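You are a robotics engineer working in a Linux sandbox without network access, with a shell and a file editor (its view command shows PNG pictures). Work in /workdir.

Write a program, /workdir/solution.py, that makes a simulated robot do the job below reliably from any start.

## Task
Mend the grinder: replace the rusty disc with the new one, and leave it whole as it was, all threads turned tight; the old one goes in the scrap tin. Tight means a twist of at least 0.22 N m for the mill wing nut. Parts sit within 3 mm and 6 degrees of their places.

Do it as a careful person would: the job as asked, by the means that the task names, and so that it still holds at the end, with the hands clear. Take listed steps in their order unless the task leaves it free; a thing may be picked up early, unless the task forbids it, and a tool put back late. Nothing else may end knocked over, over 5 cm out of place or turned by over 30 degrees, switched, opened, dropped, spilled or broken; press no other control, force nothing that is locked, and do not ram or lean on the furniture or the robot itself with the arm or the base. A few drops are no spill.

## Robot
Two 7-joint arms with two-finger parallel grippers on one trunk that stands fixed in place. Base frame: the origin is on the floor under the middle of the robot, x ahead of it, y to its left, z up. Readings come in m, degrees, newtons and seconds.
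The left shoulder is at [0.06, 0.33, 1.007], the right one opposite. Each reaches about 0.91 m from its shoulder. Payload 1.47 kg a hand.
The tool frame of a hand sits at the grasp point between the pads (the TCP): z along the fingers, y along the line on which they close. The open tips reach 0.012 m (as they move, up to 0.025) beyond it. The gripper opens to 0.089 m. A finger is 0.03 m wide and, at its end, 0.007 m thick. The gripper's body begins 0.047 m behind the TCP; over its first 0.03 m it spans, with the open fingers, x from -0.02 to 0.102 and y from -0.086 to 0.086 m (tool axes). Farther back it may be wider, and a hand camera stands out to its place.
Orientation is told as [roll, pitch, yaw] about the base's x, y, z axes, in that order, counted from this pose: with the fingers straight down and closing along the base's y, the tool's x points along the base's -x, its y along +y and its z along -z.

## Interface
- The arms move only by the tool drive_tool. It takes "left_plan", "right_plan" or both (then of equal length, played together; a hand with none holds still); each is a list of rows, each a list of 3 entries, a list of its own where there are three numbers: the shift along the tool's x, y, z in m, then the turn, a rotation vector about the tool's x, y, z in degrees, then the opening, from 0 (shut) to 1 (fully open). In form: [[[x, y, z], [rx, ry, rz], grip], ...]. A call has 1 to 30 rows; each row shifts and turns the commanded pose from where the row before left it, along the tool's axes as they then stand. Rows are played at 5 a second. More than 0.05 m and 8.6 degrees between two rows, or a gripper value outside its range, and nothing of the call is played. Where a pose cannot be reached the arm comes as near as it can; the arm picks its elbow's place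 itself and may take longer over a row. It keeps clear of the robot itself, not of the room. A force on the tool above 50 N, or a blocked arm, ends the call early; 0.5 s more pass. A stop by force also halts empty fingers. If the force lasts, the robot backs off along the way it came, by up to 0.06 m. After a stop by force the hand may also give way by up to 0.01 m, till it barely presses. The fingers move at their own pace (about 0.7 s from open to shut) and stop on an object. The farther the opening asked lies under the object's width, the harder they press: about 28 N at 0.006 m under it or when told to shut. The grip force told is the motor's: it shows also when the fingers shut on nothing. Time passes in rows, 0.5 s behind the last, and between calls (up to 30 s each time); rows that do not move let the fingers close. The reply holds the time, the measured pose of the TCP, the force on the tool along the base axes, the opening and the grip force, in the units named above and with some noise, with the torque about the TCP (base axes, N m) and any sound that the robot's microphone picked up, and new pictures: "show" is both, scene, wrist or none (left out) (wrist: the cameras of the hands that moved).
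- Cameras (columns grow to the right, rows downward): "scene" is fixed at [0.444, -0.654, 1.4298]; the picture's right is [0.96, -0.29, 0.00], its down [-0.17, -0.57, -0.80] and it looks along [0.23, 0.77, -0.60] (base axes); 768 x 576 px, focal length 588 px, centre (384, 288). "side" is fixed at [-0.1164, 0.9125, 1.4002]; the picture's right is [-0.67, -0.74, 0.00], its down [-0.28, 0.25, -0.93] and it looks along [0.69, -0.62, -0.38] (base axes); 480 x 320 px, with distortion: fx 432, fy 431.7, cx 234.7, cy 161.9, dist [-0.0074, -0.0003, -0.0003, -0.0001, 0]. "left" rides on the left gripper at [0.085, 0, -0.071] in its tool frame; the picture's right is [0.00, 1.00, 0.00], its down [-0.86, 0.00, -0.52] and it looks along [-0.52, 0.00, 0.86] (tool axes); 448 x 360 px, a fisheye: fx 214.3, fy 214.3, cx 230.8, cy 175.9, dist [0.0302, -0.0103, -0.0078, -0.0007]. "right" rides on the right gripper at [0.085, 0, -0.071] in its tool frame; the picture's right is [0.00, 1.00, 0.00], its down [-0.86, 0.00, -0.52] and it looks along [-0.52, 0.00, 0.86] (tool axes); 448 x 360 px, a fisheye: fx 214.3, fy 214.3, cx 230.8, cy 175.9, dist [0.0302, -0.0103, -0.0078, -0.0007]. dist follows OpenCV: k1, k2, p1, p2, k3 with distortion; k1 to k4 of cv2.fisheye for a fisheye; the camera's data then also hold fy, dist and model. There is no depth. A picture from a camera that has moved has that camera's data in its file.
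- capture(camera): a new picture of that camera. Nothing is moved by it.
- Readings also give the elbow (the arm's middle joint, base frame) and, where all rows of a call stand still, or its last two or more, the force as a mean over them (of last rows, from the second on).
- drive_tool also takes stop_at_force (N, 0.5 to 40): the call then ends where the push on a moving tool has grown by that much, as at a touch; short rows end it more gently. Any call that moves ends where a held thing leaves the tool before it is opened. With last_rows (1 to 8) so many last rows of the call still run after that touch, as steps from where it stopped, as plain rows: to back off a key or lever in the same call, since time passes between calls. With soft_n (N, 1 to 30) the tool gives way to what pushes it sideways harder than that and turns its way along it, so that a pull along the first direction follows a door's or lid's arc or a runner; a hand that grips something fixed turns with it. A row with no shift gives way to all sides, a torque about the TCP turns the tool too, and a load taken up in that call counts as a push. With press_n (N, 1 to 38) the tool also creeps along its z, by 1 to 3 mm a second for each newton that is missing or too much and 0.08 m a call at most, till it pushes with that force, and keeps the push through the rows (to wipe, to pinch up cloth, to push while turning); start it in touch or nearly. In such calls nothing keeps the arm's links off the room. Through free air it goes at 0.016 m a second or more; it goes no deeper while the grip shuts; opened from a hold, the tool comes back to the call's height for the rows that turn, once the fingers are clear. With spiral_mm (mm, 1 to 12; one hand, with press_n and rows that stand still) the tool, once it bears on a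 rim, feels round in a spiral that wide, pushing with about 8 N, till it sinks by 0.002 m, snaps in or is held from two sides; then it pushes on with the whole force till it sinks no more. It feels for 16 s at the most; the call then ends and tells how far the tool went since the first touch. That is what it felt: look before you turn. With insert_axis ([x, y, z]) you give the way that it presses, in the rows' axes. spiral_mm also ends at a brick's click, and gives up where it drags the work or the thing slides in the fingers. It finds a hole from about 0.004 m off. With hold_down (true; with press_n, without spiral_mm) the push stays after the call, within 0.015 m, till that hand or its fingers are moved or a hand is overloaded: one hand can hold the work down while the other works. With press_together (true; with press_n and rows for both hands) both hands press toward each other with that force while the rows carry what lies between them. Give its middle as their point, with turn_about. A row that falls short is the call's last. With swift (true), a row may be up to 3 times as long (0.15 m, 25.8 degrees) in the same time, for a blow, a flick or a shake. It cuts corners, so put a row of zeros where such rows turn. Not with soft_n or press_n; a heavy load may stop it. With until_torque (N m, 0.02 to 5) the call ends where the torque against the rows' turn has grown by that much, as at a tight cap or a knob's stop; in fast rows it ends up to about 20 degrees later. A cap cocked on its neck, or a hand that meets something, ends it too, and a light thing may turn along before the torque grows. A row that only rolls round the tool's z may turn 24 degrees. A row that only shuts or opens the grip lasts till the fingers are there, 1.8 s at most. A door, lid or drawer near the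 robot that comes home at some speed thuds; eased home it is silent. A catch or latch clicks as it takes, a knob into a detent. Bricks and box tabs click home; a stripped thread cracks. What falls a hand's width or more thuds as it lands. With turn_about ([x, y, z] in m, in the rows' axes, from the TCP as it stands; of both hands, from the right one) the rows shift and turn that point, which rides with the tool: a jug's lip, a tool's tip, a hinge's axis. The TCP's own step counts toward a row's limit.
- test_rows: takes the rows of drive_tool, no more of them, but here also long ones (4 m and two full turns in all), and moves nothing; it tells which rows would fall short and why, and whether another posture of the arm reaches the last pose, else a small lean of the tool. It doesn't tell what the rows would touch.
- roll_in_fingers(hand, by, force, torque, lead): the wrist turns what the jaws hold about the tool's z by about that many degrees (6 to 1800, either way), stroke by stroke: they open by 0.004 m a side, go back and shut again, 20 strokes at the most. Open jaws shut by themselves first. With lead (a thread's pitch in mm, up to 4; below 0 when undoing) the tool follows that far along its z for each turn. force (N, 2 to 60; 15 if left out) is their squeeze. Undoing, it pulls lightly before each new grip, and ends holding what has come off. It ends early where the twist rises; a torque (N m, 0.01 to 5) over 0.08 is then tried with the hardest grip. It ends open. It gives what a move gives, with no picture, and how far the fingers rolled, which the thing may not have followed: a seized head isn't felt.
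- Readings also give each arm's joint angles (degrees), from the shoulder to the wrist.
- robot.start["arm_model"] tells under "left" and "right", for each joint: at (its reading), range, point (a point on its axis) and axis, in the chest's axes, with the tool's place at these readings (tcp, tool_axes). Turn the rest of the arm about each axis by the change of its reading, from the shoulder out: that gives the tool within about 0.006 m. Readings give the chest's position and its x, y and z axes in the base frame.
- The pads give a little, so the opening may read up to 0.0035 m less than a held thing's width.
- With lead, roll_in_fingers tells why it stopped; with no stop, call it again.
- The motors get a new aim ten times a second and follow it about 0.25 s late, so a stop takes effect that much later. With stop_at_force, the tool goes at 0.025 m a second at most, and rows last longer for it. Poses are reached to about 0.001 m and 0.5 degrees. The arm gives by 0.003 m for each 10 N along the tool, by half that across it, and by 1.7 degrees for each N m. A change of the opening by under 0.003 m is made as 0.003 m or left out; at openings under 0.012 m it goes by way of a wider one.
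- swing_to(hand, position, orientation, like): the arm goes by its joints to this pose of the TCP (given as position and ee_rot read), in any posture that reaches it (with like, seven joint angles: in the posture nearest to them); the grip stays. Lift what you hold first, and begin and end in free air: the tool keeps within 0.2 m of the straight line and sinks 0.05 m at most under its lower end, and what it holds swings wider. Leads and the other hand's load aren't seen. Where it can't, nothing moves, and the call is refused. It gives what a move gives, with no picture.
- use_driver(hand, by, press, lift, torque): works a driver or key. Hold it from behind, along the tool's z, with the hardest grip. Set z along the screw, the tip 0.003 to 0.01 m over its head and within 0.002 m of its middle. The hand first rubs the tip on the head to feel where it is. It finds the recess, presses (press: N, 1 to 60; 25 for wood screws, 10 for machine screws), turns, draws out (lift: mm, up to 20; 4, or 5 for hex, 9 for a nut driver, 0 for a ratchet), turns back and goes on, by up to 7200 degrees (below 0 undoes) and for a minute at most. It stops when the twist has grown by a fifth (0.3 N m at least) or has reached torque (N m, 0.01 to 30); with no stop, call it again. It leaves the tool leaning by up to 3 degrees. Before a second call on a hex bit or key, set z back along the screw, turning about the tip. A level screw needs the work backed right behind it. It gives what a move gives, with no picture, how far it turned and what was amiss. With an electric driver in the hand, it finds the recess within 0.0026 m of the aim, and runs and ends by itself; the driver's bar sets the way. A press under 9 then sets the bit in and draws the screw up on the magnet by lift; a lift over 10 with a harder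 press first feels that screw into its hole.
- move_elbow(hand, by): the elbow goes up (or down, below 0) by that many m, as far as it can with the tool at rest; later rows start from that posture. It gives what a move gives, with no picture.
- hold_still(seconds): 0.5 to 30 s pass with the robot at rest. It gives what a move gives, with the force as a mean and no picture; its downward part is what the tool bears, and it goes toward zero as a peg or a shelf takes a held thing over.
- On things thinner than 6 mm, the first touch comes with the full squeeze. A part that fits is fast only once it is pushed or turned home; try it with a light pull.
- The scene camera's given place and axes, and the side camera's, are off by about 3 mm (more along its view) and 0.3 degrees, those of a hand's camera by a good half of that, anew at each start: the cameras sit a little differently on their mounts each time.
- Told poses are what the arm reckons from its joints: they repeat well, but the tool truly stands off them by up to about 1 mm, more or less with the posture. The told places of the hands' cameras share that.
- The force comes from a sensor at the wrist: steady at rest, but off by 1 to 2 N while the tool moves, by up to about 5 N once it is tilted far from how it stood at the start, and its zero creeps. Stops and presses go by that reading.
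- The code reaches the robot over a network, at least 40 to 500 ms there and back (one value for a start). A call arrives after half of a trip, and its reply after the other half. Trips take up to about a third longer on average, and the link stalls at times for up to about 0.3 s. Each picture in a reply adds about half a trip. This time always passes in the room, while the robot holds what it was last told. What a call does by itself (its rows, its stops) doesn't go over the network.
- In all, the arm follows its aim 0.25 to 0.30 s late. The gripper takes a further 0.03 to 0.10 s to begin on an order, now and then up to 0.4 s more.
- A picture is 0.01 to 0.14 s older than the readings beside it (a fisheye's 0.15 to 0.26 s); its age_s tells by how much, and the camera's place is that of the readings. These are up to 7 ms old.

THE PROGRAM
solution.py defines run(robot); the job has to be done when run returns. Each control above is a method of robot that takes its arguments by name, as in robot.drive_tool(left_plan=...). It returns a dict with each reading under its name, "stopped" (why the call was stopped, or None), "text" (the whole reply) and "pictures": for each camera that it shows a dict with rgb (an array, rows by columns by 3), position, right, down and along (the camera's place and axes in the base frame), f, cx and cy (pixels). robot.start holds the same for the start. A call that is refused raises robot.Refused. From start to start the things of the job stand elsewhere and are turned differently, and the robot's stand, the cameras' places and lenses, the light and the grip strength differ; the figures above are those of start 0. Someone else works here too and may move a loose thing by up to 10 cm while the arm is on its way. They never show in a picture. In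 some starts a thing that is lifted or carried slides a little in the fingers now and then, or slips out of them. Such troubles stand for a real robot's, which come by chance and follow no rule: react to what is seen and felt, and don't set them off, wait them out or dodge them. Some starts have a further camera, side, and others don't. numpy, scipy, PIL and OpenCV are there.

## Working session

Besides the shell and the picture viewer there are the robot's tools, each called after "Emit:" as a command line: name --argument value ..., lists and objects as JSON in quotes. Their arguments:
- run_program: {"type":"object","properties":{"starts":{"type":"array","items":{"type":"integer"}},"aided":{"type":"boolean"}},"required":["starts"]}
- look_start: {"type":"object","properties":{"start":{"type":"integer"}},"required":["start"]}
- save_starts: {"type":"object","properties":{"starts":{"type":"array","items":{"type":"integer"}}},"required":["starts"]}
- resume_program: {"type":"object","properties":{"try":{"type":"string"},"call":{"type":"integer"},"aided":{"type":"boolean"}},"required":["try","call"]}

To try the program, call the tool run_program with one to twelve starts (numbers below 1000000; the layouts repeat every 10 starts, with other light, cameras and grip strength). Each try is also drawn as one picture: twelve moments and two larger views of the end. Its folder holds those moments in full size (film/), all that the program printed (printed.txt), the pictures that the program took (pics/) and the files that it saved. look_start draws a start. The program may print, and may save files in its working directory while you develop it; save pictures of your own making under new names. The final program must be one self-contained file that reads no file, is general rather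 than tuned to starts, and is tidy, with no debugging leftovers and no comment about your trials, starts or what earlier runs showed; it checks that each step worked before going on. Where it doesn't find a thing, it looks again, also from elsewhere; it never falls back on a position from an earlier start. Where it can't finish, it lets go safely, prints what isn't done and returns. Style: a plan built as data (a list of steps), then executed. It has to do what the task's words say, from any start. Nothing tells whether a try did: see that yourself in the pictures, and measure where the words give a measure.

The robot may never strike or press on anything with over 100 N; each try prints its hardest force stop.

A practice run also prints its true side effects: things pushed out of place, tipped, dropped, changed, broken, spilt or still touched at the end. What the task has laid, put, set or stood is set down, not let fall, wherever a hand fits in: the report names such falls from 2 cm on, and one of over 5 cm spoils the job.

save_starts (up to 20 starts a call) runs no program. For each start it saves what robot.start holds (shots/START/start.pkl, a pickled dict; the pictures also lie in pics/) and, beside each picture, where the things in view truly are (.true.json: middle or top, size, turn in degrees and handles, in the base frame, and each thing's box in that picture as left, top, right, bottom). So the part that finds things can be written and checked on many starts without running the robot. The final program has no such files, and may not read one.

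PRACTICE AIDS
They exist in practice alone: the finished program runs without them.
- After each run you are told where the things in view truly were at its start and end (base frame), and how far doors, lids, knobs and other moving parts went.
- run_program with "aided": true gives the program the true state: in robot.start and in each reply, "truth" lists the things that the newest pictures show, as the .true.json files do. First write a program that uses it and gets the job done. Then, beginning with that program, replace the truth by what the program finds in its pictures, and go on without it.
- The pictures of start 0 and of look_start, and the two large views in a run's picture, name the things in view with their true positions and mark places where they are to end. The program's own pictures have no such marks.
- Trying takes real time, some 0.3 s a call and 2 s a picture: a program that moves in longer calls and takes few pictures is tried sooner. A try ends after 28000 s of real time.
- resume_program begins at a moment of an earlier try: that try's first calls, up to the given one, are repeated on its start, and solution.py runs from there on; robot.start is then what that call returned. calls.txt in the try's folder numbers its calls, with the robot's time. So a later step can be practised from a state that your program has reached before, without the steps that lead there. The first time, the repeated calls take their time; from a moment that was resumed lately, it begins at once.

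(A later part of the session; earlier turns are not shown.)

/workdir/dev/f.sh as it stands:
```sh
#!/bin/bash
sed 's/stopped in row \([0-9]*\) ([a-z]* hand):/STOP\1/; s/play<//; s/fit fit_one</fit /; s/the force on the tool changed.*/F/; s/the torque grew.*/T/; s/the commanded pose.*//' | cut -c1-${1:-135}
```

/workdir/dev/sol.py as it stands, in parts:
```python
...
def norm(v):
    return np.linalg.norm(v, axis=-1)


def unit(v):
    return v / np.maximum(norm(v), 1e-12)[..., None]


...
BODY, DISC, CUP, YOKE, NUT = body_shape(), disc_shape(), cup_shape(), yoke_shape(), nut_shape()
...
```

Emit:
run_program --starts '[80,81,82,83,84,85,86,87,88,89]' --aided true

```text
start 80: the program ran to its end; ended at 1310 s after 615 calls; force stops 0; side effects: none; picture: runs/019_start80/film.png
truly, at the start (base frame, m): spare corn grinder middle [0.694, 0.257, 0.801], turned -51.0 degrees; fixed grinding ring middle [0.708, 0.268, 0.804], turned -51.0 degrees; new disc middle [0.628, 0.059, 0.74], turned 76.0 degrees; brass thrust cup middle [0.708, 0.268, 0.838], turned -51.0 degrees; red mill yoke middle [0.708, 0.268, 0.865], turned -51.0 degrees; mill wing nut middle [0.667, 0.319, 0.867], turned -51.0 degrees; mill wing nut middle [0.749, 0.216, 0.867], turned -51.0 degrees; rusty disc middle [0.708, 0.268, 0.819], turned -51.0 degrees; scrap tin top [0.72, -0.203, 0.734], turned -92.0 degrees
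truly, at the end (base frame, m): spare corn grinder middle [0.686, 0.259, 0.801], turned -51.0 degrees; fixed grinding ring middle [0.7, 0.27, 0.804], turned -51.0 degrees; new disc middle [0.628, 0.059, 0.74], turned 76.0 degrees; brass thrust cup middle [0.683, 0.296, 0.831], turned 121.0 degrees; red mill yoke middle [0.681, 0.501, 0.747], turned 46.0 degrees; mill wing nut middle [0.609, 0.52, 0.741], turned 109.0 degrees; mill wing nut middle [0.689, 0.42, 0.741], turned -81.0 degrees; rusty disc middle [0.7, 0.27, 0.819], turned -51.0 degrees; scrap tin top [0.72, -0.203, 0.734], turned -92.0 degrees
take off the first wing nut: the first wing nut slipped out of the fingers
take off the second wing nut: the second wing nut slipped out of the fingers
take off the thrust cup: the thrust cup slipped out of the fingers
take off the thrust cup: the hand doesn't get at the thrust cup
take off the thrust cup: the hand doesn't get at the thrust cup
take off the thrust cup: the hand doesn't get at the thrust cup
take off the thrust cup: the hand doesn't get at the thrust cup
Not done: take off the thrust cup; take off the rusty disc; put on the new disc; put on the thrust cup; put on the yoke; screw the first wing nut tight; screw the second wing nut tight; put the rusty disc in the scrap tin; slide the grinder back to its place; take the hands clear

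start 81: the program ran to its end; ended at 480 s after 193 calls; force stops 0; side effects: none; picture: runs/019_start81/film.png
truly, at the start (base frame, m): spare corn grinder middle [0.711, 0.262, 0.801], turned -85.0 degrees; fixed grinding ring middle [0.728, 0.264, 0.804], turned -85.0 degrees; new disc middle [0.671, 0.034, 0.74], turned -174.0 degrees; brass thrust cup middle [0.728, 0.264, 0.838], turned -85.0 degrees; red mill yoke middle [0.728, 0.264, 0.865], turned -85.0 degrees; mill wing nut middle [0.722, 0.329, 0.867], turned -85.0 degrees; mill wing nut middle [0.734, 0.198, 0.867], turned -85.0 degrees; rusty disc middle [0.728, 0.264, 0.819], turned -85.0 degrees; scrap tin top [0.682, -0.128, 0.734], turned 149.0 degrees
truly, at the end (base frame, m): spare corn grinder middle [0.694, 0.145, 0.801], turned -85.0 degrees; fixed grinding ring middle [0.712, 0.147, 0.804], turned -84.0 degrees; new disc middle [0.671, 0.034, 0.74], turned -174.0 degrees; brass thrust cup middle [0.712, 0.146, 0.838], turned -87.0 degrees; red mill yoke middle [0.712, 0.145, 0.865], turned -84.0 degrees; mill wing nut middle [0.679, 0.534, 0.741], turned 49.0 degrees; mill wing nut middle [0.685, 0.314, 0.741], turned -32.0 degrees; rusty disc middle [0.712, 0.146, 0.819], turned -87.0 degrees; scrap tin top [0.682, -0.128, 0.734], turned 149.0 degrees
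take off the second wing nut: the second wing nut slipped out of the fingers
take off the second wing nut: the left arm fell short of its aim
take off the second wing nut: the left arm fell short of its aim
take off the second wing nut: the left arm fell short of its aim
take off the second wing nut: the hand doesn't get at the second wing nut
Not done: take off the second wing nut; take off the yoke; take off the thrust cup; take off the rusty disc; put on the new disc; put on the thrust cup; put on the yoke; screw the first wing nut tight; screw the second wing nut tight; put the rusty disc in the scrap tin; slide the grinder back to its place; take the hands clear

start 82: the program ran to its end; ended at 502 s after 216 calls; force stops 0; side effects: none; picture: runs/019_start82/film.png
truly, at the start (base frame, m): spare corn grinder middle [0.702, 0.37, 0.801], turned -134.0 degrees; fixed grinding ring middle [0.715, 0.358, 0.804], turned -134.0 degrees; new disc middle [0.747, 0.114, 0.74], turned 61.0 degrees; brass thrust cup middle [0.715, 0.358, 0.838], turned -134.0 degrees; red mill yoke middle [0.715, 0.358, 0.865], turned -134.0 degrees; mill wing nut middle [0.76, 0.406, 0.867], turned -134.0 degrees; mill wing nut middle [0.669, 0.31, 0.867], turned -134.0 degrees; rusty disc middle [0.715, 0.358, 0.819], turned -134.0 degrees; scrap tin top [0.765, -0.104, 0.734], turned -89.0 degrees
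truly, at the end (base frame, m): spare corn grinder middle [0.641, 0.314, 0.801], turned -134.0 degrees; fixed grinding ring middle [0.653, 0.302, 0.804], turned -134.0 degrees; new disc middle [0.747, 0.114, 0.74], turned 61.0 degrees; brass thrust cup middle [0.653, 0.302, 0.838], turned -134.0 degrees; red mill yoke middle [0.653, 0.302, 0.865], turned -133.0 degrees; mill wing nut middle [0.735, 0.488, 0.738], turned 35.0 degrees; mill wing nut middle [0.608, 0.254, 0.867], turned -133.0 degrees; rusty disc middle [0.653, 0.302, 0.819], turned -134.0 degrees; scrap tin top [0.765, -0.104, 0.734], turned -89.0 degrees
take off the first wing nut: the first wing nut slipped out of the fingers
take off the first wing nut: the hand doesn't get at the first wing nut
take off the first wing nut: the hand doesn't get at the first wing nut
take off the first wing nut: the hand doesn't get at the first wing nut
take off the first wing nut: the hand doesn't get at the first wing nut
Not done: take off the first wing nut; take off the second wing nut; take off the yoke; take off the thrust cup; take off the rusty disc; put on the new disc; put on the thrust cup; put on the yoke; screw the first wing nut tight; screw the second wing nut tight; put the rusty disc in the scrap tin; slide the grinder back to its place; take the hands clear

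start 83: the program ran to its end; ended at 573 s after 269 calls; force stops 0; side effects: none; picture: runs/019_start83/film.png
truly, at the start (base frame, m): spare corn grinder middle [0.723, 0.168, 0.801], turned -64.0 degrees; fixed grinding ring middle [0.738, 0.176, 0.804], turned -64.0 degrees; new disc middle [0.578, -0.026, 0.74], turned 106.0 degrees; brass thrust cup middle [0.738, 0.176, 0.838], turned -64.0 degrees; red mill yoke middle [0.738, 0.176, 0.865], turned -64.0 degrees; mill wing nut middle [0.709, 0.235, 0.867], turned -64.0 degrees; mill wing nut middle [0.768, 0.117, 0.867], turned -64.0 degrees; rusty disc middle [0.738, 0.176, 0.819], turned -64.0 degrees; scrap tin top [0.703, -0.248, 0.734], turned -92.0 degrees
truly, at the end (base frame, m): spare corn grinder middle [0.671, 0.185, 0.801], turned -53.0 degrees; fixed grinding ring middle [0.686, 0.195, 0.804], turned -53.0 degrees; new disc middle [0.578, -0.026, 0.74], turned 106.0 degrees; brass thrust cup middle [0.686, 0.195, 0.838], turned -53.0 degrees; red mill yoke middle [0.664, 0.289, 0.778], turned -32.0 degrees; mill wing nut middle [0.642, 0.459, 0.741], turned -137.0 degrees; mill wing nut middle [0.695, 0.322, 0.741], turned 59.0 degrees; rusty disc middle [0.686, 0.195, 0.819], turned -53.0 degrees; scrap tin top [0.703, -0.248, 0.734], turned -92.0 degrees
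take off the first wing nut: the first wing nut slipped out of the fingers
take off the yoke: the yoke slipped out of the fingers
take off the yoke: the grinder can't be slid clear of the yoke
take off the yoke: the grinder can't be slid clear of the yoke
take off the yoke: the grinder can't be slid clear of the yoke
take off the yoke: the grinder can't be slid clear of the yoke
Not done: take off the yoke; take off the thrust cup; take off the rusty disc; put on the new disc; put on the thrust cup; put on the yoke; screw the first wing nut tight; screw the second wing nut tight; put the rusty disc in the scrap tin; slide the grinder back to its place; take the hands clear

start 84: the program ran to its end; ended at 803 s after 463 calls; force stops 0; side effects: none; picture: runs/019_start84/film.png
truly, at the start (base frame, m): spare corn grinder middle [0.701, 0.199, 0.801], turned -114.0 degrees; fixed grinding ring middle [0.718, 0.192, 0.804], turned -114.0 degrees; new disc middle [0.619, -0.052, 0.74], turned -179.0 degrees; brass thrust cup middle [0.718, 0.192, 0.838], turned -114.0 degrees; red mill yoke middle [0.718, 0.192, 0.865], turned -114.0 degrees; mill wing nut middle [0.744, 0.253, 0.867], turned -114.0 degrees; mill wing nut middle [0.691, 0.132, 0.867], turned -114.0 degrees; rusty disc middle [0.718, 0.192, 0.819], turned -114.0 degrees; scrap tin top [0.741, -0.302, 0.734], turned -90.0 degrees
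truly, at the end (base frame, m): spare corn grinder middle [0.701, 0.2, 0.801], turned -113.0 degrees; fixed grinding ring middle [0.717, 0.193, 0.804], turned -113.0 degrees; new disc middle [0.718, 0.193, 0.819], turned -173.0 degrees; brass thrust cup middle [0.718, 0.194, 0.838], turned -137.0 degrees; red mill yoke middle [0.717, 0.194, 0.865], turned -113.0 degrees; mill wing nut middle [0.743, 0.253, 0.867], turned 41.0 degrees; mill wing nut middle [0.691, 0.132, 0.867], turned -136.0 degrees; rusty disc middle [0.735, -0.305, 0.744], turned -88.0 degrees; scrap tin top [0.741, -0.302, 0.734], turned -90.0 degrees
take off the first wing nut: the first wing nut slipped out of the fingers
take off the second wing nut: the second wing nut slipped out of the fingers
take off the thrust cup: the thrust cup slipped out of the fingers
screw the second wing nut tight: the second wing nut slipped out of the fingers
The grinder is mended and the rusty disc lies in the scrap tin.

start 85: the program ran to its end; ended at 542 s after 213 calls; force stops 0; side effects: none; picture: runs/019_start85/film.png
truly, at the start (base frame, m): spare corn grinder middle [0.726, 0.387, 0.801], turned -76.0 degrees; fixed grinding ring middle [0.743, 0.392, 0.804], turned -76.0 degrees; new disc middle [0.584, 0.177, 0.74], turned -142.0 degrees; brass thrust cup middle [0.743, 0.392, 0.838], turned -76.0 degrees; red mill yoke middle [0.743, 0.392, 0.865], turned -76.0 degrees; mill wing nut middle [0.727, 0.456, 0.867], turned -76.0 degrees; mill wing nut middle [0.759, 0.328, 0.867], turned -76.0 degrees; rusty disc middle [0.743, 0.392, 0.819], turned -76.0 degrees; scrap tin top [0.712, 0.009, 0.734], turned -94.0 degrees; scrap tin middle [0.712, 0.009, 0.741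], turned -94.0 degrees
truly, at the end (base frame, m): spare corn grinder middle [0.717, 0.388, 0.801], turned -76.0 degrees; fixed grinding ring middle [0.734, 0.392, 0.804], turned -76.0 degrees; new disc middle [0.584, 0.177, 0.74], turned -142.0 degrees; brass thrust cup middle [0.734, 0.392, 0.838], turned -76.0 degrees; red mill yoke middle [0.734, 0.392, 0.865], turned -76.0 degrees; mill wing nut middle [0.691, 0.562, 0.738], turned -12.0 degrees; mill wing nut middle [0.75, 0.328, 0.867], turned -76.0 degrees; rusty disc middle [0.734, 0.392, 0.819], turned -76.0 degrees; scrap tin top [0.712, 0.009, 0.734], turned -94.0 degrees
take off the first wing nut: the first wing nut slipped out of the fingers
take off the first wing nut: the hand doesn't get at the first wing nut
take off the first wing nut: the hand doesn't get at the first wing nut
take off the first wing nut: the hand doesn't get at the first wing nut
take off the first wing nut: the hand doesn't get at the first wing nut
Not done: take off the first wing nut; take off the second wing nut; take off the yoke; take off the thrust cup; take off the rusty disc; put on the new disc; put on the thrust cup; put on the yoke; screw the first wing nut tight; screw the second wing nut tight; put the rusty disc in the scrap tin; slide the grinder back to its place; take the hands clear

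start 86: the program ran to its end; ended at 556 s after 228 calls; force stops 0; side effects: none; picture: runs/019_start86/film.png
truly, at the start (base frame, m): spare corn grinder middle [0.704, 0.237, 0.801], turned -111.0 degrees; fixed grinding ring middle [0.72, 0.231, 0.804], turned -111.0 degrees; new disc middle [0.744, 0.036, 0.74], turned 157.0 degrees; brass thrust cup middle [0.72, 0.231, 0.838], turned -111.0 degrees; red mill yoke middle [0.72, 0.231, 0.865], turned -111.0 degrees; mill wing nut middle [0.744, 0.293, 0.867], turned -111.0 degrees; mill wing nut middle [0.696, 0.17, 0.867], turned -111.0 degrees; rusty disc middle [0.72, 0.231, 0.819], turned -111.0 degrees; scrap tin top [0.723, -0.183, 0.734], turned -89.0 degrees
truly, at the end (base frame, m): spare corn grinder middle [0.698, 0.151, 0.801], turned -111.0 degrees; fixed grinding ring middle [0.715, 0.145, 0.804], turned -111.0 degrees; new disc middle [0.744, 0.036, 0.74], turned 157.0 degrees; brass thrust cup middle [0.715, 0.145, 0.838], turned -111.0 degrees; red mill yoke middle [0.715, 0.145, 0.865], turned -111.0 degrees; mill wing nut middle [0.75, 0.349, 0.738], turned 104.0 degrees; mill wing nut middle [0.691, 0.083, 0.867], turned -111.0 degrees; rusty disc middle [0.715, 0.145, 0.819], turned -111.0 degrees; scrap tin top [0.723, -0.183, 0.734], turned -89.0 degrees
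truly, parts that move: fridge door turns from 0 (shut) to 120 (open) degrees: 0 at the start, 0 to 0 on the way, 0 at the end
take off the first wing nut: the first wing nut slipped out of the fingers
take off the first wing nut: the hand doesn't get at the first wing nut
take off the first wing nut: the hand doesn't get at the first wing nut
take off the first wing nut: the hand doesn't get at the first wing nut
take off the first wing nut: the hand doesn't get at the first wing nut
Not done: take off the first wing nut; take off the second wing nut; take off the yoke; take off the thrust cup; take off the rusty disc; put on the new disc; put on the thrust cup; put on the yoke; screw the first wing nut tight; screw the second wing nut tight; put the rusty disc in the scrap tin; slide the grinder back to its place; take the hands clear

start 87: the program ran to its end; ended at 604 s after 264 calls; force stops 0; side effects: none; picture: runs/019_start87/film.png
truly, at the start (base frame, m): spare corn grinder middle [0.728, 0.316, 0.801], turned -113.0 degrees; fixed grinding ring middle [0.744, 0.31, 0.804], turned -113.0 degrees; new disc middle [0.612, -0.011, 0.74], turned 27.0 degrees; brass thrust cup middle [0.744, 0.31, 0.838], turned -113.0 degrees; red mill yoke middle [0.744, 0.31, 0.865], turned -113.0 degrees; mill wing nut middle [0.77, 0.37, 0.867], turned -113.0 degrees; mill wing nut middle [0.717, 0.249, 0.867], turned -113.0 degrees; rusty disc middle [0.744, 0.31, 0.819], turned -113.0 degrees; scrap tin top [0.767, -0.143, 0.734], turned -85.0 degrees
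truly, at the end (base frame, m): spare corn grinder middle [0.707, 0.316, 0.801], turned -114.0 degrees; fixed grinding ring middle [0.724, 0.309, 0.804], turned -114.0 degrees; new disc middle [0.612, -0.011, 0.74], turned 27.0 degrees; brass thrust cup middle [0.724, 0.309, 0.838], turned -114.0 degrees; red mill yoke middle [0.724, 0.309, 0.865], turned -114.0 degrees; mill wing nut middle [0.645, 0.568, 0.741], turned 82.0 degrees; mill wing nut middle [0.662, 0.443, 0.738], turned 140.0 degrees; rusty disc middle [0.724, 0.309, 0.819], turned -114.0 degrees; scrap tin top [0.767, -0.143, 0.734], turned -85.0 degrees
take off the second wing nut: the second wing nut slipped out of the fingers
take off the second wing nut: the hand doesn't get at the second wing nut
take off the second wing nut: the hand doesn't get at the second wing nut
take off the second wing nut: the hand doesn't get at the second wing nut
take off the second wing nut: the hand doesn't get at the second wing nut
Not done: take off the second wing nut; take off the yoke; take off the thrust cup; take off the rusty disc; put on the new disc; put on the thrust cup; put on the yoke; screw the first wing nut tight; screw the second wing nut tight; put the rusty disc in the scrap tin; slide the grinder back to its place; take the hands clear

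start 88: the program ran to its end; ended at 583 s after 252 calls; force stops 0; side effects: none; picture: runs/019_start88/film.png
truly, at the start (base frame, m): spare corn grinder middle [0.707, 0.141, 0.801], turned -95.0 degrees; fixed grinding ring middle [0.725, 0.139, 0.804], turned -95.0 degrees; new disc middle [0.715, -0.042, 0.74], turned 176.0 degrees; brass thrust cup middle [0.725, 0.139, 0.838], turned -95.0 degrees; red mill yoke middle [0.725, 0.139, 0.865], turned -95.0 degrees; mill wing nut middle [0.731, 0.205, 0.867], turned -95.0 degrees; mill wing nut middle [0.719, 0.073, 0.867], turned -95.0 degrees; rusty disc middle [0.725, 0.139, 0.819], turned -95.0 degrees; scrap tin top [0.734, -0.172, 0.734], turned -92.0 degrees
truly, at the end (base frame, m): spare corn grinder middle [0.634, 0.061, 0.801], turned -95.0 degrees; fixed grinding ring middle [0.652, 0.059, 0.804], turned -95.0 degrees; new disc middle [0.715, -0.042, 0.74], turned 176.0 degrees; brass thrust cup middle [0.653, 0.059, 0.838], turned -96.0 degrees; red mill yoke middle [0.651, 0.059, 0.865], turned -95.0 degrees; mill wing nut middle [0.771, 0.263, 0.738], turned 93.0 degrees; mill wing nut middle [0.645, -0.007, 0.867], turned -95.0 degrees; rusty disc middle [0.652, 0.059, 0.819], turned -95.0 degrees; scrap tin top [0.734, -0.172, 0.734], turned -92.0 degrees
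take off the first wing nut: the first wing nut slipped out of the fingers
take off the first wing nut: the left arm fell short of its aim
take off the first wing nut: the left arm fell short of its aim
take off the first wing nut: the hand doesn't get at the first wing nut
take off the first wing nut: the hand doesn't get at the first wing nut
Not done: take off the first wing nut; take off the second wing nut; take off the yoke; take off the thrust cup; take off the rusty disc; put on the new disc; put on the thrust cup; put on the yoke; screw the first wing nut tight; screw the second wing nut tight; put the rusty disc in the scrap tin; slide the grinder back to its place; take the hands clear

start 89: the program ran to its end; ended at 273 s after 136 calls; force stops 0; side effects: none; picture: runs/019_start89/film.png
truly, at the start (base frame, m): spare corn grinder middle [0.727, 0.278, 0.801], turned -68.0 degrees; fixed grinding ring middle [0.744, 0.285, 0.804], turned -68.0 degrees; new disc middle [0.576, 0.098, 0.74], turned 75.0 degrees; brass thrust cup middle [0.744, 0.285, 0.838], turned -68.0 degrees; red mill yoke middle [0.744, 0.285, 0.865], turned -68.0 degrees; mill wing nut middle [0.719, 0.346, 0.867], turned -68.0 degrees; mill wing nut middle [0.768, 0.223, 0.867], turned -68.0 degrees; rusty disc middle [0.744, 0.285, 0.819], turned -68.0 degrees; scrap tin top [0.711, -0.015, 0.734], turned -7.0 degrees
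truly, at the end (base frame, m): spare corn grinder middle [0.664, 0.21, 0.801], turned -68.0 degrees; fixed grinding ring middle [0.681, 0.216, 0.804], turned -68.0 degrees; new disc middle [0.576, 0.098, 0.74], turned 75.0 degrees; brass thrust cup middle [0.682, 0.216, 0.838], turned -68.0 degrees; red mill yoke middle [0.68, 0.216, 0.865], turned -68.0 degrees; mill wing nut middle [0.745, 0.428, 0.738], turned -81.0 degrees; mill wing nut middle [0.705, 0.155, 0.867], turned -68.0 degrees; rusty disc middle [0.681, 0.216, 0.819], turned -68.0 degrees; scrap tin top [0.711, -0.015, 0.734], turned -7.0 degrees
take off the first wing nut: the first wing nut slipped out of the fingers
take off the first wing nut: the grinder can't be slid clear of the first wing nut
take off the first wing nut: the grinder can't be slid clear of the first wing nut
take off the first wing nut: the grinder can't be slid clear of the first wing nut
take off the first wing nut: the grinder can't be slid clear of the first wing nut
Not done: take off the first wing nut; take off the second wing nut; take off the yoke; take off the thrust cup; take off the rusty disc; put on the new disc; put on the thrust cup; put on the yoke; screw the first wing nut tight; screw the second wing nut tight; put the rusty disc in the scrap tin; slide the grinder back to its place; take the hands clear
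```

```bash
cd /workdir/dev; cat > lg2.sh <<'E'
#!/bin/bash
# lg2.sh RUN nthDROP nlines width
awk -v n=$2 '/^DROP/{c++} c>=n' ../runs/$1/log.txt | grep -v -e "fit_loose.*share 0.[0-4]" -e "fit sight_grinder" -e "jaws<" -e "sight_mounted.*share 0.[0-4]" | ./f.sh 400 | sed 's/ e\[[^]]*\]\[[^]]*\]//; s/ moved \[[^]]*\]//; s/fit_loose<sight_loose/L/; s/ T-*0.0[0-9]//' | cut -c1-${4:-130} | head -${3:-30}
E
chmod +x lg2.sh; for r in 82 85 86 87; do echo "## $r"; ./lg2.sh 019_start$r 1 24; done
```

```text
## 82
DROP first wing nut False row 5 grinder [701.3 356.7 731.2] y-133.7 t0.0 [([0.735, 0.488, 0.738], 35.0, 123), ([0.655, 0.309, 0.86
!!! Setback the first wing nut slipped out of the fingers
--- recover
86 150s l go<let_go n2 [703.3 573.8 958.9] y171 F[0.0 0.6 -0.3] w18.0 
87 152s l go<travel n7 [710.1 576.5 926.7] y201 F[-0.1 0.1 0.1] w18.0 
88 LOOK 7 search<find_part<recover
    fit sight_grinder<sight_part B [701.4 356.2 731.2] y-133.4 t0.0 share 0.77 ERR [0.4 0.2 1.7] y0.6 t0
    fit L ? [737.3 497.5 739.8] y16.0 t90.0 share 0.52 
    fit L ? [733.0 506.3 739.8] y48.7 t90.0 share 0.55 
    fit L N [609.1 384.3 731.2] y-99.5 t0.0 share 0.55 ERR [-45.9 75.3 -124.8] y34.5 t0
    fit L ? [611.7 380.5 739.8] y179.9 t90.0 share 0.52 
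    fit L ? [615.5 400.9 739.8] y-62.8 t90.0 share 0.66 
    fit L ? [654.4 338.6 739.8] y-96.7 t90.0 share 0.55 
89 157s l go<travel n9 [709.8 576.2 926.2] y301 F[0.2 0.4 0.1] w18.0 
90 LOOK 8 search<find_part<recover
    fit sight_grinder<sight_part B [701.4 355.7 731.2] y-133.6 t0.0 share 0.98 ERR [0.4 -0.3 1.7] y0.4 t0
    fit L N [729.7 495.4 731.2] y-163.4 t0.0 share 0.58 ERR [-5.3 7.4 4.2] y-18.4 t123
    fit L ? [720.0 495.4 739.8] y75.7 t90.0 share 0.63 
    fit L ? [655.7 365.6 739.8] y-24.5 t90.0 share 0.67 
    fit L ? [656.1 364.2 739.8] y-13.4 t90.0 share 0.66 
=== take off the first wing nut (t=157, call 90)
91 164s l go<travel n18 [730.1 495.3 789.8] y196 F[-0.2 0.1 0.2] w34.8 
92 LOOK 9 reach_for<pick<take_off
    fit L ? [729.3 490.9 739.8] y52.7 t90.0 share 0.53 
## 85
DROP first wing nut False row 2 grinder [734.0 391.7 730.8] y-76.0 t0.0 [([0.691, 0.562, 0.738], -12.0, 123), ([0.75, 0.328, 0.867
!!! Setback the first wing nut slipped out of the fingers
--- recover
94 192s l go<let_go n2 [676.5 586.4 957.5] y274 F[-0.1 0.1 -0.2] w18.0 
95 194s l go<travel n9 [675.9 586.2 925.5] y203 F[-0.2 0.1 -0.2] w18.0 
96 LOOK 7 search<find_part<recover
    fit sight_grinder<sight_part B [734.4 392.6 730.8] y-75.8 t0.0 share 0.85 ERR [0.4 0.6 1.3] y0.2 t0
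    fit L ? [691.1 556.9 739.4] y159.5 t90.0 share 0.61 
    fit L ? [689.5 557.4 739.4] y160.1 t90.0 share 0.60 
    fit L ? [524.5 504.1 739.4] y-0.7 t90.0 share 0.74 
    fit L ? [526.1 510.7 739.4] y45.5 t90.0 share 0.55 
    fit L ? [537.8 486.3 729.4] y173.5 t90.0 share 0.53 
    fit L ? [531.6 488.7 729.4] y160.8 t90.0 share 0.69 
=== take off the first wing nut (t=194, call 96)
97 202s l go<travel n16 [695.8 576.4 788.2] y250 F[-0.3 -0.1 -0.3] w54.0 
98 LOOK 8 reach_for<pick<take_off
    fit L ? [690.3 560.0 739.4] y163.7 t90.0 share 0.50 
99 208s l go<travel n13 [689.4 557.4 925.7] y200 F[-0.3 -0.1 -0.3] w54.0 
100 LOOK 9 search<find_part<reach_for
    fit sight_grinder<sight_part B [734.2 392.4 730.8] y-75.8 t0.0 share 0.84 ERR [0.2 0.4 1.3] y0.2 t0
    fit L N [691.1 560.0 730.8] y-55.3 t0.0 share 0.55 ERR [0.1 -2.0 3.8] y-43.3 t123
    fit L ? [690.6 557.0 739.4] y154.8 t90.0 share 0.62 
    fit L ? [689.3 557.3 739.4] y160.6 t90.0 share 0.63 
    fit L N [691.1 560.0 730.8] y-55.6 t0.0 share 0.55 ERR [0.1 -2.0 3.8] y-43.6 t123
## 86
DROP first wing nut False row 2 grinder [720.6 230.7 730.4] y-111.1 t0.0 [([0.75, 0.349, 0.738], 104.0, 123), ([0.697, 0.17, 0.867
!!! Setback the first wing nut slipped out of the fingers
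--- recover
77 144s l go<let_go n2 [685.0 405.6 957.3] y253 F[0.5 -0.1 0.2] w18.0 
78 146s l go<travel n8 [685.2 405.6 926.0] y187 F[0.1 0.1 0.3] w18.0 
79 LOOK 5 search<find_part<recover
    fit sight_grinder<sight_part B [721.1 230.9 730.4] y-111.1 t0.0 share 0.92 ERR [0.1 -0.1 0.9] y-0.1 t0
    fit L N [746.4 349.2 730.4] y103.3 t0.0 share 0.60 ERR [-3.6 0.2 3.4] y-0.7 t123
    fit L ? [743.7 347.2 739.0] y107.5 t90.0 share 0.62 
    fit L ? [743.1 348.4 739.0] y112.6 t90.0 share 0.65 
    fit L ? [621.1 216.9 739.0] y126.5 t90.0 share 0.57 
=== take off the first wing nut (t=146, call 79)
80 155s l go<travel n18 [753.9 350.6 790.0] y288 F[0.2 0.0 0.7] w40.0 
81 LOOK 6 reach_for<pick<take_off
82 160s l go<travel n13 [743.2 347.4 924.9] y181 F[0.2 0.0 0.3] w40.0 
83 LOOK 7 search<find_part<reach_for
    fit sight_grinder<sight_part B [720.7 230.8 730.4] y-111.1 t0.0 share 0.87 ERR [-0.3 -0.2 0.9] y-0.1 t0
    fit L ? [743.9 345.5 739.0] y110.7 t90.0 share 0.54 
    fit L ? [743.2 349.0 739.0] y94.1 t90.0 share 0.53 
    fit L ? [743.1 350.2 739.0] y91.5 t90.0 share 0.53 
84 164s l go<travel n9 [744.1 347.0 925.2] y282 F[0.1 0.1 0.3] w40.0 
85 LOOK 8 search<find_part<reach_for
    fit sight_grinder<sight_part B [720.8 231.3 730.4] y-111.1 t0.0 share 0.92 ERR [-0.2 0.3 0.9] y-0.1 t0
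    fit L ? [743.7 346.7 739.0] y109.6 t90.0 share 0.58 
## 87
DROP second wing nut False row 3 grinder [722.9 309.9 730.1] y-113.4 t0.0 [([0.645, 0.568, 0.741], 82.0, 0), ([0.662, 0.443, 0.738
!!! Setback the second wing nut slipped out of the fingers
--- recover
153 289s l go<let_go n2 [676.6 408.4 957.4] y250 F[-0.3 0.3 -0.1] w18.0 
154 292s l go<travel n8 [676.4 408.4 924.9] y187 F[-0.6 -0.1 0.3] w18.0 
155 LOOK 10 search<find_part<recover
    fit sight_grinder<sight_part B [722.6 309.1 730.1] y-113.7 t0.0 share 0.94 ERR [-1.4 0.1 0.6] y0.3 t0
    fit L N [658.6 440.8 730.1] y-84.8 t0.0 share 0.55 ERR [-3.4 -2.2 3.1] y-44.8 t123
    fit L ? [657.0 437.9 738.7] y127.9 t90.0 share 0.63 
    fit L ? [655.2 439.9 738.7] y128.3 t90.0 share 0.67 
    fit L ? [517.9 241.0 738.7] y-153.0 t90.0 share 0.53 
=== take off the second wing nut (t=292, call 155)
156 299s l go<travel n14 [670.4 452.3 787.7] y218 F[-0.2 0.0 0.1] w53.9 
157 LOOK 11 reach_for<pick<take_off
    fit L ? [654.4 446.9 738.7] y47.1 t90.0 share 0.57 
    fit L ? [653.8 445.6 738.7] y55.2 t90.0 share 0.51 
158 304s l go<travel n10 [655.4 440.0 925.5] y191 F[-0.1 0.0 0.1] w53.9 
159 LOOK 12 search<find_part<reach_for
    fit sight_grinder<sight_part B [722.2 309.1 730.1] y-113.7 t0.0 share 0.94 ERR [-1.8 0.1 0.6] y0.3 t0
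    fit L ? [656.2 437.9 738.7] y132.3 t90.0 share 0.66 
    fit L ? [655.3 439.1 738.7] y136.3 t90.0 share 0.60 
    fit L ? [656.2 437.8 738.7] y132.5 t90.0 share 0.66 
    fit L ? [655.3 439.1 738.7] y136.5 t90.0 share 0.61 
160 310s l go<travel n14 [671.2 450.9 787.6] y222 F[-0.1 -0.1 0.3] w53.9 
```

```bash
cd /workdir/dev; grep -h DROP ../runs/019_*/log.txt | cut -c6-200 | sed 's/grinder//; s/ t0.0//'; for r in 81 88; do echo "## $r"; grep -B4 -m1 "fell short" ../runs/019_start$r/log.txt | grep -v "fit " | cut -c1-260;  grep  "short" ../runs/019_start$r/log.txt | cut -c1-200 | head -8; done; echo; ./lg2.sh 019_start89 1 34 | grep -v "fit L"
```

```text
first wing nut False row 1  [699.8 269.1 731.2] y-51.4 [([0.658, 0.321, 0.875], -72.0, 0), ([0.74, 0.218, 0.867], -51.0, 0)]
second wing nut False row 5  [700.4 269.5 731.2] y-51.5 [([0.609, 0.52, 0.741], 109.0, 0), ([0.691, 0.374, 0.741], -78.0, 0)]
thrust cup False row 4  [700.2 269.5 731.2] y-51.4 [([0.683, 0.296, 0.831], 121.0, 90)]
second wing nut False row 2  [728.1 264.8 729.5] y-85.0 [([0.679, 0.534, 0.741], 49.0, 0), ([0.685, 0.314, 0.741], -32.0, 180)]
first wing nut False row 5  [701.3 356.7 731.2] y-133.7 [([0.735, 0.488, 0.738], 35.0, 123), ([0.655, 0.309, 0.867], -134.0, 0)]
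first wing nut False row 4  [693.5 190.7 730.4] y-63.9 [([0.663, 0.249, 0.875], 32.0, 0), ([0.722, 0.131, 0.867], -64.0, 0)]
yoke False row 4  [686.5 196.8 730.4] y-53.2 [([0.664, 0.289, 0.778], -32.0, 24)]
first wing nut False row 3  [718.1 192.2 731.5] y-113.5 [([0.679, 0.31, 0.741], 38.0, 0), ([0.691, 0.132, 0.867], -113.0, 0)]
second wing nut False row 1  [718.8 193.1 731.5] y-113.5 [([0.667, 0.322, 0.741], 60.0, 0), ([0.691, 0.132, 0.875], -132.0, 0)]
thrust cup False row 3  [717.8 192.9 731.5] y-113.6 [([0.717, 0.192, 0.838], -129.0, 0)]
second wing nut True row 2  [718.0 193.2 731.5] y-113.3 [([0.743, 0.254, 0.867], 41.0, 0), ([0.666, 0.461, 0.741], 132.0, 0)]
first wing nut False row 2  [734.0 391.7 730.8] y-76.0 [([0.691, 0.562, 0.738], -12.0, 123), ([0.75, 0.328, 0.867], -76.0, 0)]
first wing nut False row 2  [720.6 230.7 730.4] y-111.1 [([0.75, 0.349, 0.738], 104.0, 123), ([0.697, 0.17, 0.867], -111.0, 0)]
second wing nut False row 3  [722.9 309.9 730.1] y-113.4 [([0.645, 0.568, 0.741], 82.0, 0), ([0.662, 0.443, 0.738], 140.0, 123)]
first wing nut False row 5  [709.5 144.8 731.1] y-95.0 [([0.771, 0.263, 0.738], 93.0, 123), ([0.703, 0.08, 0.867], -95.0, 0)]
first wing nut False row 5  [717.8 287.1 730.8] y-68.4 [([0.745, 0.428, 0.738], -81.0, 123), ([0.743, 0.227, 0.867], -68.0, 0)]
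## 81
147 337s l play<go<reach_for n2 [728.0 264.8 898.9] y95 e[0.2 0.1 0.4][-0.1 0.0 0.0] F[0.1 0.2 0.2] T0.00 w41.9 
148 340s l play<feel<reach_for n7 [727.6 264.4 873.5] y95 e[-0.2 -0.3 0.0][-0.1 0.0 0.0] F[0.4 -0.1 0.2] T0.00 w41.9 
149 342s l play<jaws<slide_grinder n1 [727.6 264.5 874.0] y95 e[-0.2 -0.2 0.5][-0.0 0.0 0.0] F[0.3 -0.1 0.4] T-0.01 w24.0 
150 347s l play<feel<slide_grinder n19 [719.4 202.7 874.6] y95 e[1.8 10.0 1.1][0.3 0.1 1.0] F[1.7 10.2 2.3] T-0.14 w24.0 
!!! Setback the left arm fell short of its aim
!!! Setback the left arm fell short of its aim
!!! Setback the left arm fell short of its aim
!!! recover Setback the left arm fell short of its aim
## 88
147 322s l play<feel<reach_for n7 [709.0 145.5 874.9] y85 e[-0.3 0.2 -0.2][0.2 0.1 -0.0] F[0.2 -0.2 0.6] T0.00 w41.9 
148 323s l play<jaws<slide_grinder n1 [709.0 144.6 875.4] y85 e[-0.3 -0.7 0.3][-0.0 -0.2 0.1] F[-2.0 -1.4 2.4] T0.02 w24.1 
149 327s l play<feel<slide_grinder n20 [643.7 120.6 875.7] y85 e[6.2 6.1 0.6][0.5 1.1 0.6] F[8.0 3.7 0.5] T0.01 w24.1 
150 329s l play<jaws<let_go n1 [645.1 121.7 875.2] y85 e[7.6 7.2 0.1][0.4 0.6 0.3] F[0.3 0.0 0.3] T-0.01 w42.2 
!!! Setback the left arm fell short of its aim
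!!! Setback the left arm fell short of its aim
!!! recover Setback the left arm fell short of its aim

DROP first wing nut False row 5 grinder [717.8 287.1 730.8] y-68.4 t0.0 [([0.745, 0.428, 0.738], -81.0, 123), ([0.743, 0.227, 0.86
!!! Setback the first wing nut slipped out of the fingers
--- recover
89 172s l go<let_go n2 [707.5 437.0 887.2] y279 F[0.0 0.0 0.0] w18.1 
90 174s l go<travel n10 [708.4 436.9 926.2] y189 F[0.2 0.2 0.1] w18.1 
91 LOOK 7 search<find_part<recover
    fit sight_grinder<sight_part B [716.7 287.0 730.8] y-67.8 t0.0 share 0.90 ERR [-1.3 -1.0 1.3] y0.2 t0
92 180s l go<travel n9 [708.2 436.5 925.9] y290 F[0.1 0.2 -0.2] w18.1 
93 LOOK 8 search<find_part<recover
    fit sight_grinder<sight_part B [717.2 287.1 730.8] y-68.2 t0.0 share 0.82 ERR [-0.8 -0.9 1.3] y-0.2 t0
94 185s l go<travel n13 [708.5 436.6 925.2] y89 F[0.1 0.3 -0.2] w18.1 
95 LOOK 9 search<find_part<recover
    fit sight_grinder<sight_part B [717.0 287.7 730.8] y-67.8 t0.0 share 0.93 ERR [-1.0 -0.3 1.3] y0.2 t0
96 193s l go<travel n17 [559.7 159.5 1030.6] y170 F[0.1 -0.8 0.0] w18.1 
97 LOOK 10 search<find_part<recover
    fit sight_grinder<sight_part B [718.3 287.3 730.8] y-68.0 t0.0 share 0.84 ERR [0.3 -0.7 1.3] y0.0 t0
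98 197s l go<travel n10 [559.3 380.6 1030.2] y170 F[0.0 -0.9 0.1] w18.1 
99 LOOK 11 search<find_part<recover
    fit sight_grinder<sight_part B [717.1 287.2 730.8] y-68.0 t0.0 share 0.85 ERR [-0.9 -0.8 1.3] y0.0 t0
```

```bash
cd /workdir/dev; cat > t16.py <<'E'
from sol import *
from scipy.spatial import ConvexHull
np.set_printoptions(suppress=True,precision=1)
for name,S in dict(nut=NUT,cup=CUP,yoke=YOKE,disc=DISC).items():
    hs=[ConvexHull(h) for h in S.hulls];P=np.vstack(S.hulls);lo,hi=P.min(0),P.max(0)
    X=np.random.default_rng(0).uniform(lo,hi,(400000,3));ins=np.zeros(len(X),bool)
    for h in hs: ins|=((X@h.equations[:,:3].T+h.equations[:,3])<0).all(1)
    if name=='nut': ins&=norm(X[:,:2])>.0042
    com=X[ins].mean(0);com[:2]=0
    # steepest descent of the COM height over directions
    rng=np.random.default_rng(1);D=unit(rng.normal(size=(600,3)));Q=P-com
    h=lambda D:(D@Q.T).max(-1)
    for s in [.03]*150+[.01]*60+[.003]*40:
        C=unit(D[:,None]+s*rng.normal(size=(len(D),12,3)));H=h(C);k=H.argmin(1);b=H.min(1)<h(D);D[b]=C[np.arange(len(D)),k][b]
    from collections import Counter
    tilt=np.degrees(np.arccos(-D[:,2]));roll=np.degrees(np.arctan2(abs(D[:,0]),abs(D[:,1])))
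    print(name,'com',com[2]*1e3,Counter((round(t),round(r/5)*5 if name in('nut','yoke') and 5<t<175 else 0,round(x*1e3,1)) for t,r,x in zip(tilt,roll,h(D))).most_common(9))
E
python t16.py
```

```text
nut com 8.439389510197916 [((88, 20, np.float64(8.5)), 214), ((0, 0, np.float64(8.4)), 145), ((124, 0, np.float64(8.9)), 96), ((88, 10, np.float64(8.4)), 84), ((88, 0, np.float64(8.4)), 23), ((180, 0, np.float64(13.2)), 21), ((123, 0, np.float64(8.9)), 17)]
cup com 7.822030796827816 [((90, 0, np.float64(12.9)), 273), ((0, 0, np.float64(7.8)), 165), ((180, 0, np.float64(8.2)), 162)]
yoke com 6.52197324592038 [((98, 0, np.float64(12.0)), 233), ((0, 0, np.float64(6.5)), 228), ((90, 0, np.float64(12.0)), 77), ((97, 0, np.float64(12.0)), 19), ((160, 90, np.float64(28.2)), 11), ((91, 0, np.float64(12.0)), 8), ((180, 0, np.float64(27.5)), 7), ((94, 0, np.float64(12.0)), 4), ((160, 90, np.float64(28.3)), 3)]
disc com 5.465553180427166 [((180, 0, np.float64(15.5)), 306), ((0, 0, np.float64(5.5)), 294)]
```

```bash
cd /workdir/runs; for f in 009_* 01[0-3]_*; do [ -f $f/log.txt ] && grep -B3 "slipped" $f/log.txt | grep -v "fit \|^--" | tail -n 3 | grep -h "slipped\|go<travel" | /workdir/dev/f.sh 150 | sed "s/^/$f /; s/ e\[[^]]*\]\[[^]]*\]//"; done; cd ../dev; ./lg2.sh 019_start80 3 16; ./lg2.sh 019_start83 1 32 | grep -v "fit "
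```

```text
011_start30 191 336s l go<travel n14 [665.2 330.1 925.1] y180 F[-0.2 0.3 -0.4] T0.02 w0.0 STOP5 the held thing left the tool; 
011_start30 !!! Setback the thrust cup slipped out of the fingers
011_start33 255 432s l go<travel n19 [700.0 358.1 922.9] y239 F[0.2 -0.6 -0.5] T-0.01 w0.0 STOP7 the held thing left the tool; 
011_start33 !!! Setback the yoke slipped out of the fingers
012_start40 222 456s l go<travel n21 [621.3 530.4 925.6] y180 F[-0.5 -0.3 -0.5] T0.00 w0.0 STOP8 the held thing left the tool;
012_start40 !!! Setback the thrust cup slipped out of the fingers
012_start49 228 407s l go<travel n21 [727.1 467.2 870.0] y281 F[-0.4 0.1 0.0] T0.00 w0.0 STOP4 the held thing left the tool; 
012_start49 !!! Setback the yoke slipped out of the fingers
013_start42 240 423s l go<travel n13 [709.7 584.0 897.2] y202 F[-0.2 0.1 1.6] T0.01 w0.0 STOP5 the held thing left the tool; 
013_start42 !!! Setback the first wing nut slipped out of the fingers
013_start46 78 146s l go<travel n17 [647.7 478.7 924.8] y255 F[0.1 -0.2 -0.1] T0.01 w0.0 STOP8 the held thing left the tool; 
013_start46 !!! Setback the first wing nut slipped out of the fingers
013_start50 214 413s l go<travel n22 [663.0 111.9 927.8] y152 F[0.7 0.3 -0.1] T-0.01 w0.0 STOP8 the held thing left the tool; 
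013_start50 !!! Setback the rusty disc slipped out of the fingers
013_start58 100 188s l go<travel n17 [715.5 208.8 924.8] y205 F[-0.1 0.2 0.1] T0.00 w0.0 STOP4 the held thing left the tool; 
013_start58 !!! Setback the first wing nut slipped out of the fingers
DROP thrust cup False row 4 grinder [700.2 269.5 731.2] y-51.4 t0.0 [([0.683, 0.296, 0.831], 121.0, 90)]
!!! Setback the thrust cup slipped out of the fingers
--- recover
214 439s l go<let_go n2 [616.0 377.8 958.2] y210 F[0.6 0.3 0.3] w17.9 
215 442s l go<travel n7 [616.9 377.5 926.1] y185 F[0.9 0.2 0.3] w17.9 
216 LOOK 20 search<find_part<recover
    fit sight_grinder<sight_part B [700.0 269.2 731.2] y-51.2 t0.0 share 0.88 ERR [0.0 -0.8 1.7] y-0.2 t0
217 446s l go<travel n9 [616.7 377.7 925.8] y285 F[0.4 -0.1 0.3] w17.9 
218 LOOK 21 search<find_part<recover
    fit sight_grinder<sight_part B [700.1 269.3 731.2] y-50.8 t0.0 share 0.79 ERR [0.1 -0.7 1.7] y0.2 t0
219 450s l go<travel n13 [617.1 378.0 926.0] y85 F[0.7 0.2 0.3] w17.9 
220 LOOK 22 search<find_part<recover
    fit sight_grinder<sight_part B [699.9 269.3 731.2] y-51.1 t0.0 share 0.81 ERR [-0.1 -0.7 1.7] y-0.1 t0
221 455s l go<travel n15 [559.5 159.7 1030.1] y170 F[0.7 0.3 -0.2] w17.9 
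222 LOOK 23 search<find_part<recover
    fit sight_grinder<sight_part B [700.7 269.6 731.2] y-51.3 t0.0 share 0.83 ERR [0.7 -0.4 1.7] y-0.3 t0
DROP first wing nut False row 4 grinder [693.5 190.7 730.4] y-63.9 t0.0 [([0.663, 0.249, 0.875], 32.0, 0), ([0.722, 0.131, 0.867],
!!! Setback the first wing nut slipped out of the fingers
--- recover
94 200s l go<let_go n2 [658.4 310.7 957.7] y222 F[0.0 -0.1 -0.1] w18.1 
95 203s l go<travel n9 [658.2 309.6 925.1] y178 F[-0.3 0.0 0.0] w18.1 
96 LOOK 7 search<find_part<recover
=== take off the first wing nut (t=203, call 96)
97 206s l go<travel n8 [663.7 250.3 922.4] y212 F[-0.4 -0.1 -0.2] w34.8 
98 LOOK 8 reach_for<pick<take_off
99 208s l go<reach_for n2 [664.3 250.3 916.2] y212 F[-0.3 -0.2 0.0] w34.8 
100 211s l feel<reach_for n7 [664.1 250.2 890.4] y212 F[-0.4 -0.1 -0.1] w34.8 
102 214s l stroke<unscrew n2 [664.2 249.7 890.7] y167 F[-0.3 -0.6 -0.1] w16.7 
103 216s l stroke<unscrew n8 [663.5 249.9 891.2] y347 F[-4.4 0.0 0.8] w16.7 
104 218s l feel<unscrew n5 [663.6 250.0 893.5] y347 F[-0.8 0.3 -0.3] w16.7 STOP5 F
106 223s l go<stroke n11 [664.3 250.4 891.1] y166 F[-0.1 -0.2 -0.1] w50.0 
108 228s l stroke<unscrew n9 [663.6 249.9 892.0] y347 F[-3.4 0.5 0.1] w16.7 
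109 230s l feel<unscrew n5 [663.5 250.1 894.4] y347 F[-1.2 0.3 -0.1] w16.7 STOP5 F
111 234s l go<stroke n10 [663.9 249.8 891.5] y167 F[-0.2 -0.3 -0.1] w50.0 
113 237s l stroke<unscrew n9 [663.0 244.0 891.7] y170 F[-2.1 -6.0 0.3] w15.9 STOP2 T
114 239s l feel<unscrew n5 [663.1 243.9 891.7] y170 F[-0.5 -0.3 -0.1] w15.9 STOP4 F
115 240s l stroke<unscrew n3 [663.0 244.1 891.4] y125 F[0.9 -6.8 0.0] w15.9 
116 243s l stroke<unscrew n8 [662.9 244.8 892.2] y304 F[-1.4 -5.0 0.3] w15.9 
117 244s l feel<unscrew n5 [662.8 244.8 892.1] y304 F[-0.1 -0.6 -0.1] w15.9 STOP3 F
119 249s l go<stroke n10 [662.7 248.8 892.9] y124 F[0.0 -0.1 -0.2] w50.0 
121 253s l stroke<unscrew n8 [664.9 243.2 894.0] y304 F[5.3 -5.5 0.0] w15.9 
122 255s l feel<unscrew n5 [665.1 243.0 894.9] y304 F[0.9 -0.8 -0.5] w15.9 STOP3 F
124 260s l go<stroke n11 [663.2 248.2 893.1] y124 F[-0.1 -0.2 -0.1] w50.0 
126 264s l stroke<unscrew n9 [665.2 243.6 895.1] y303 F[3.4 -5.0 -0.4] w15.9 
```

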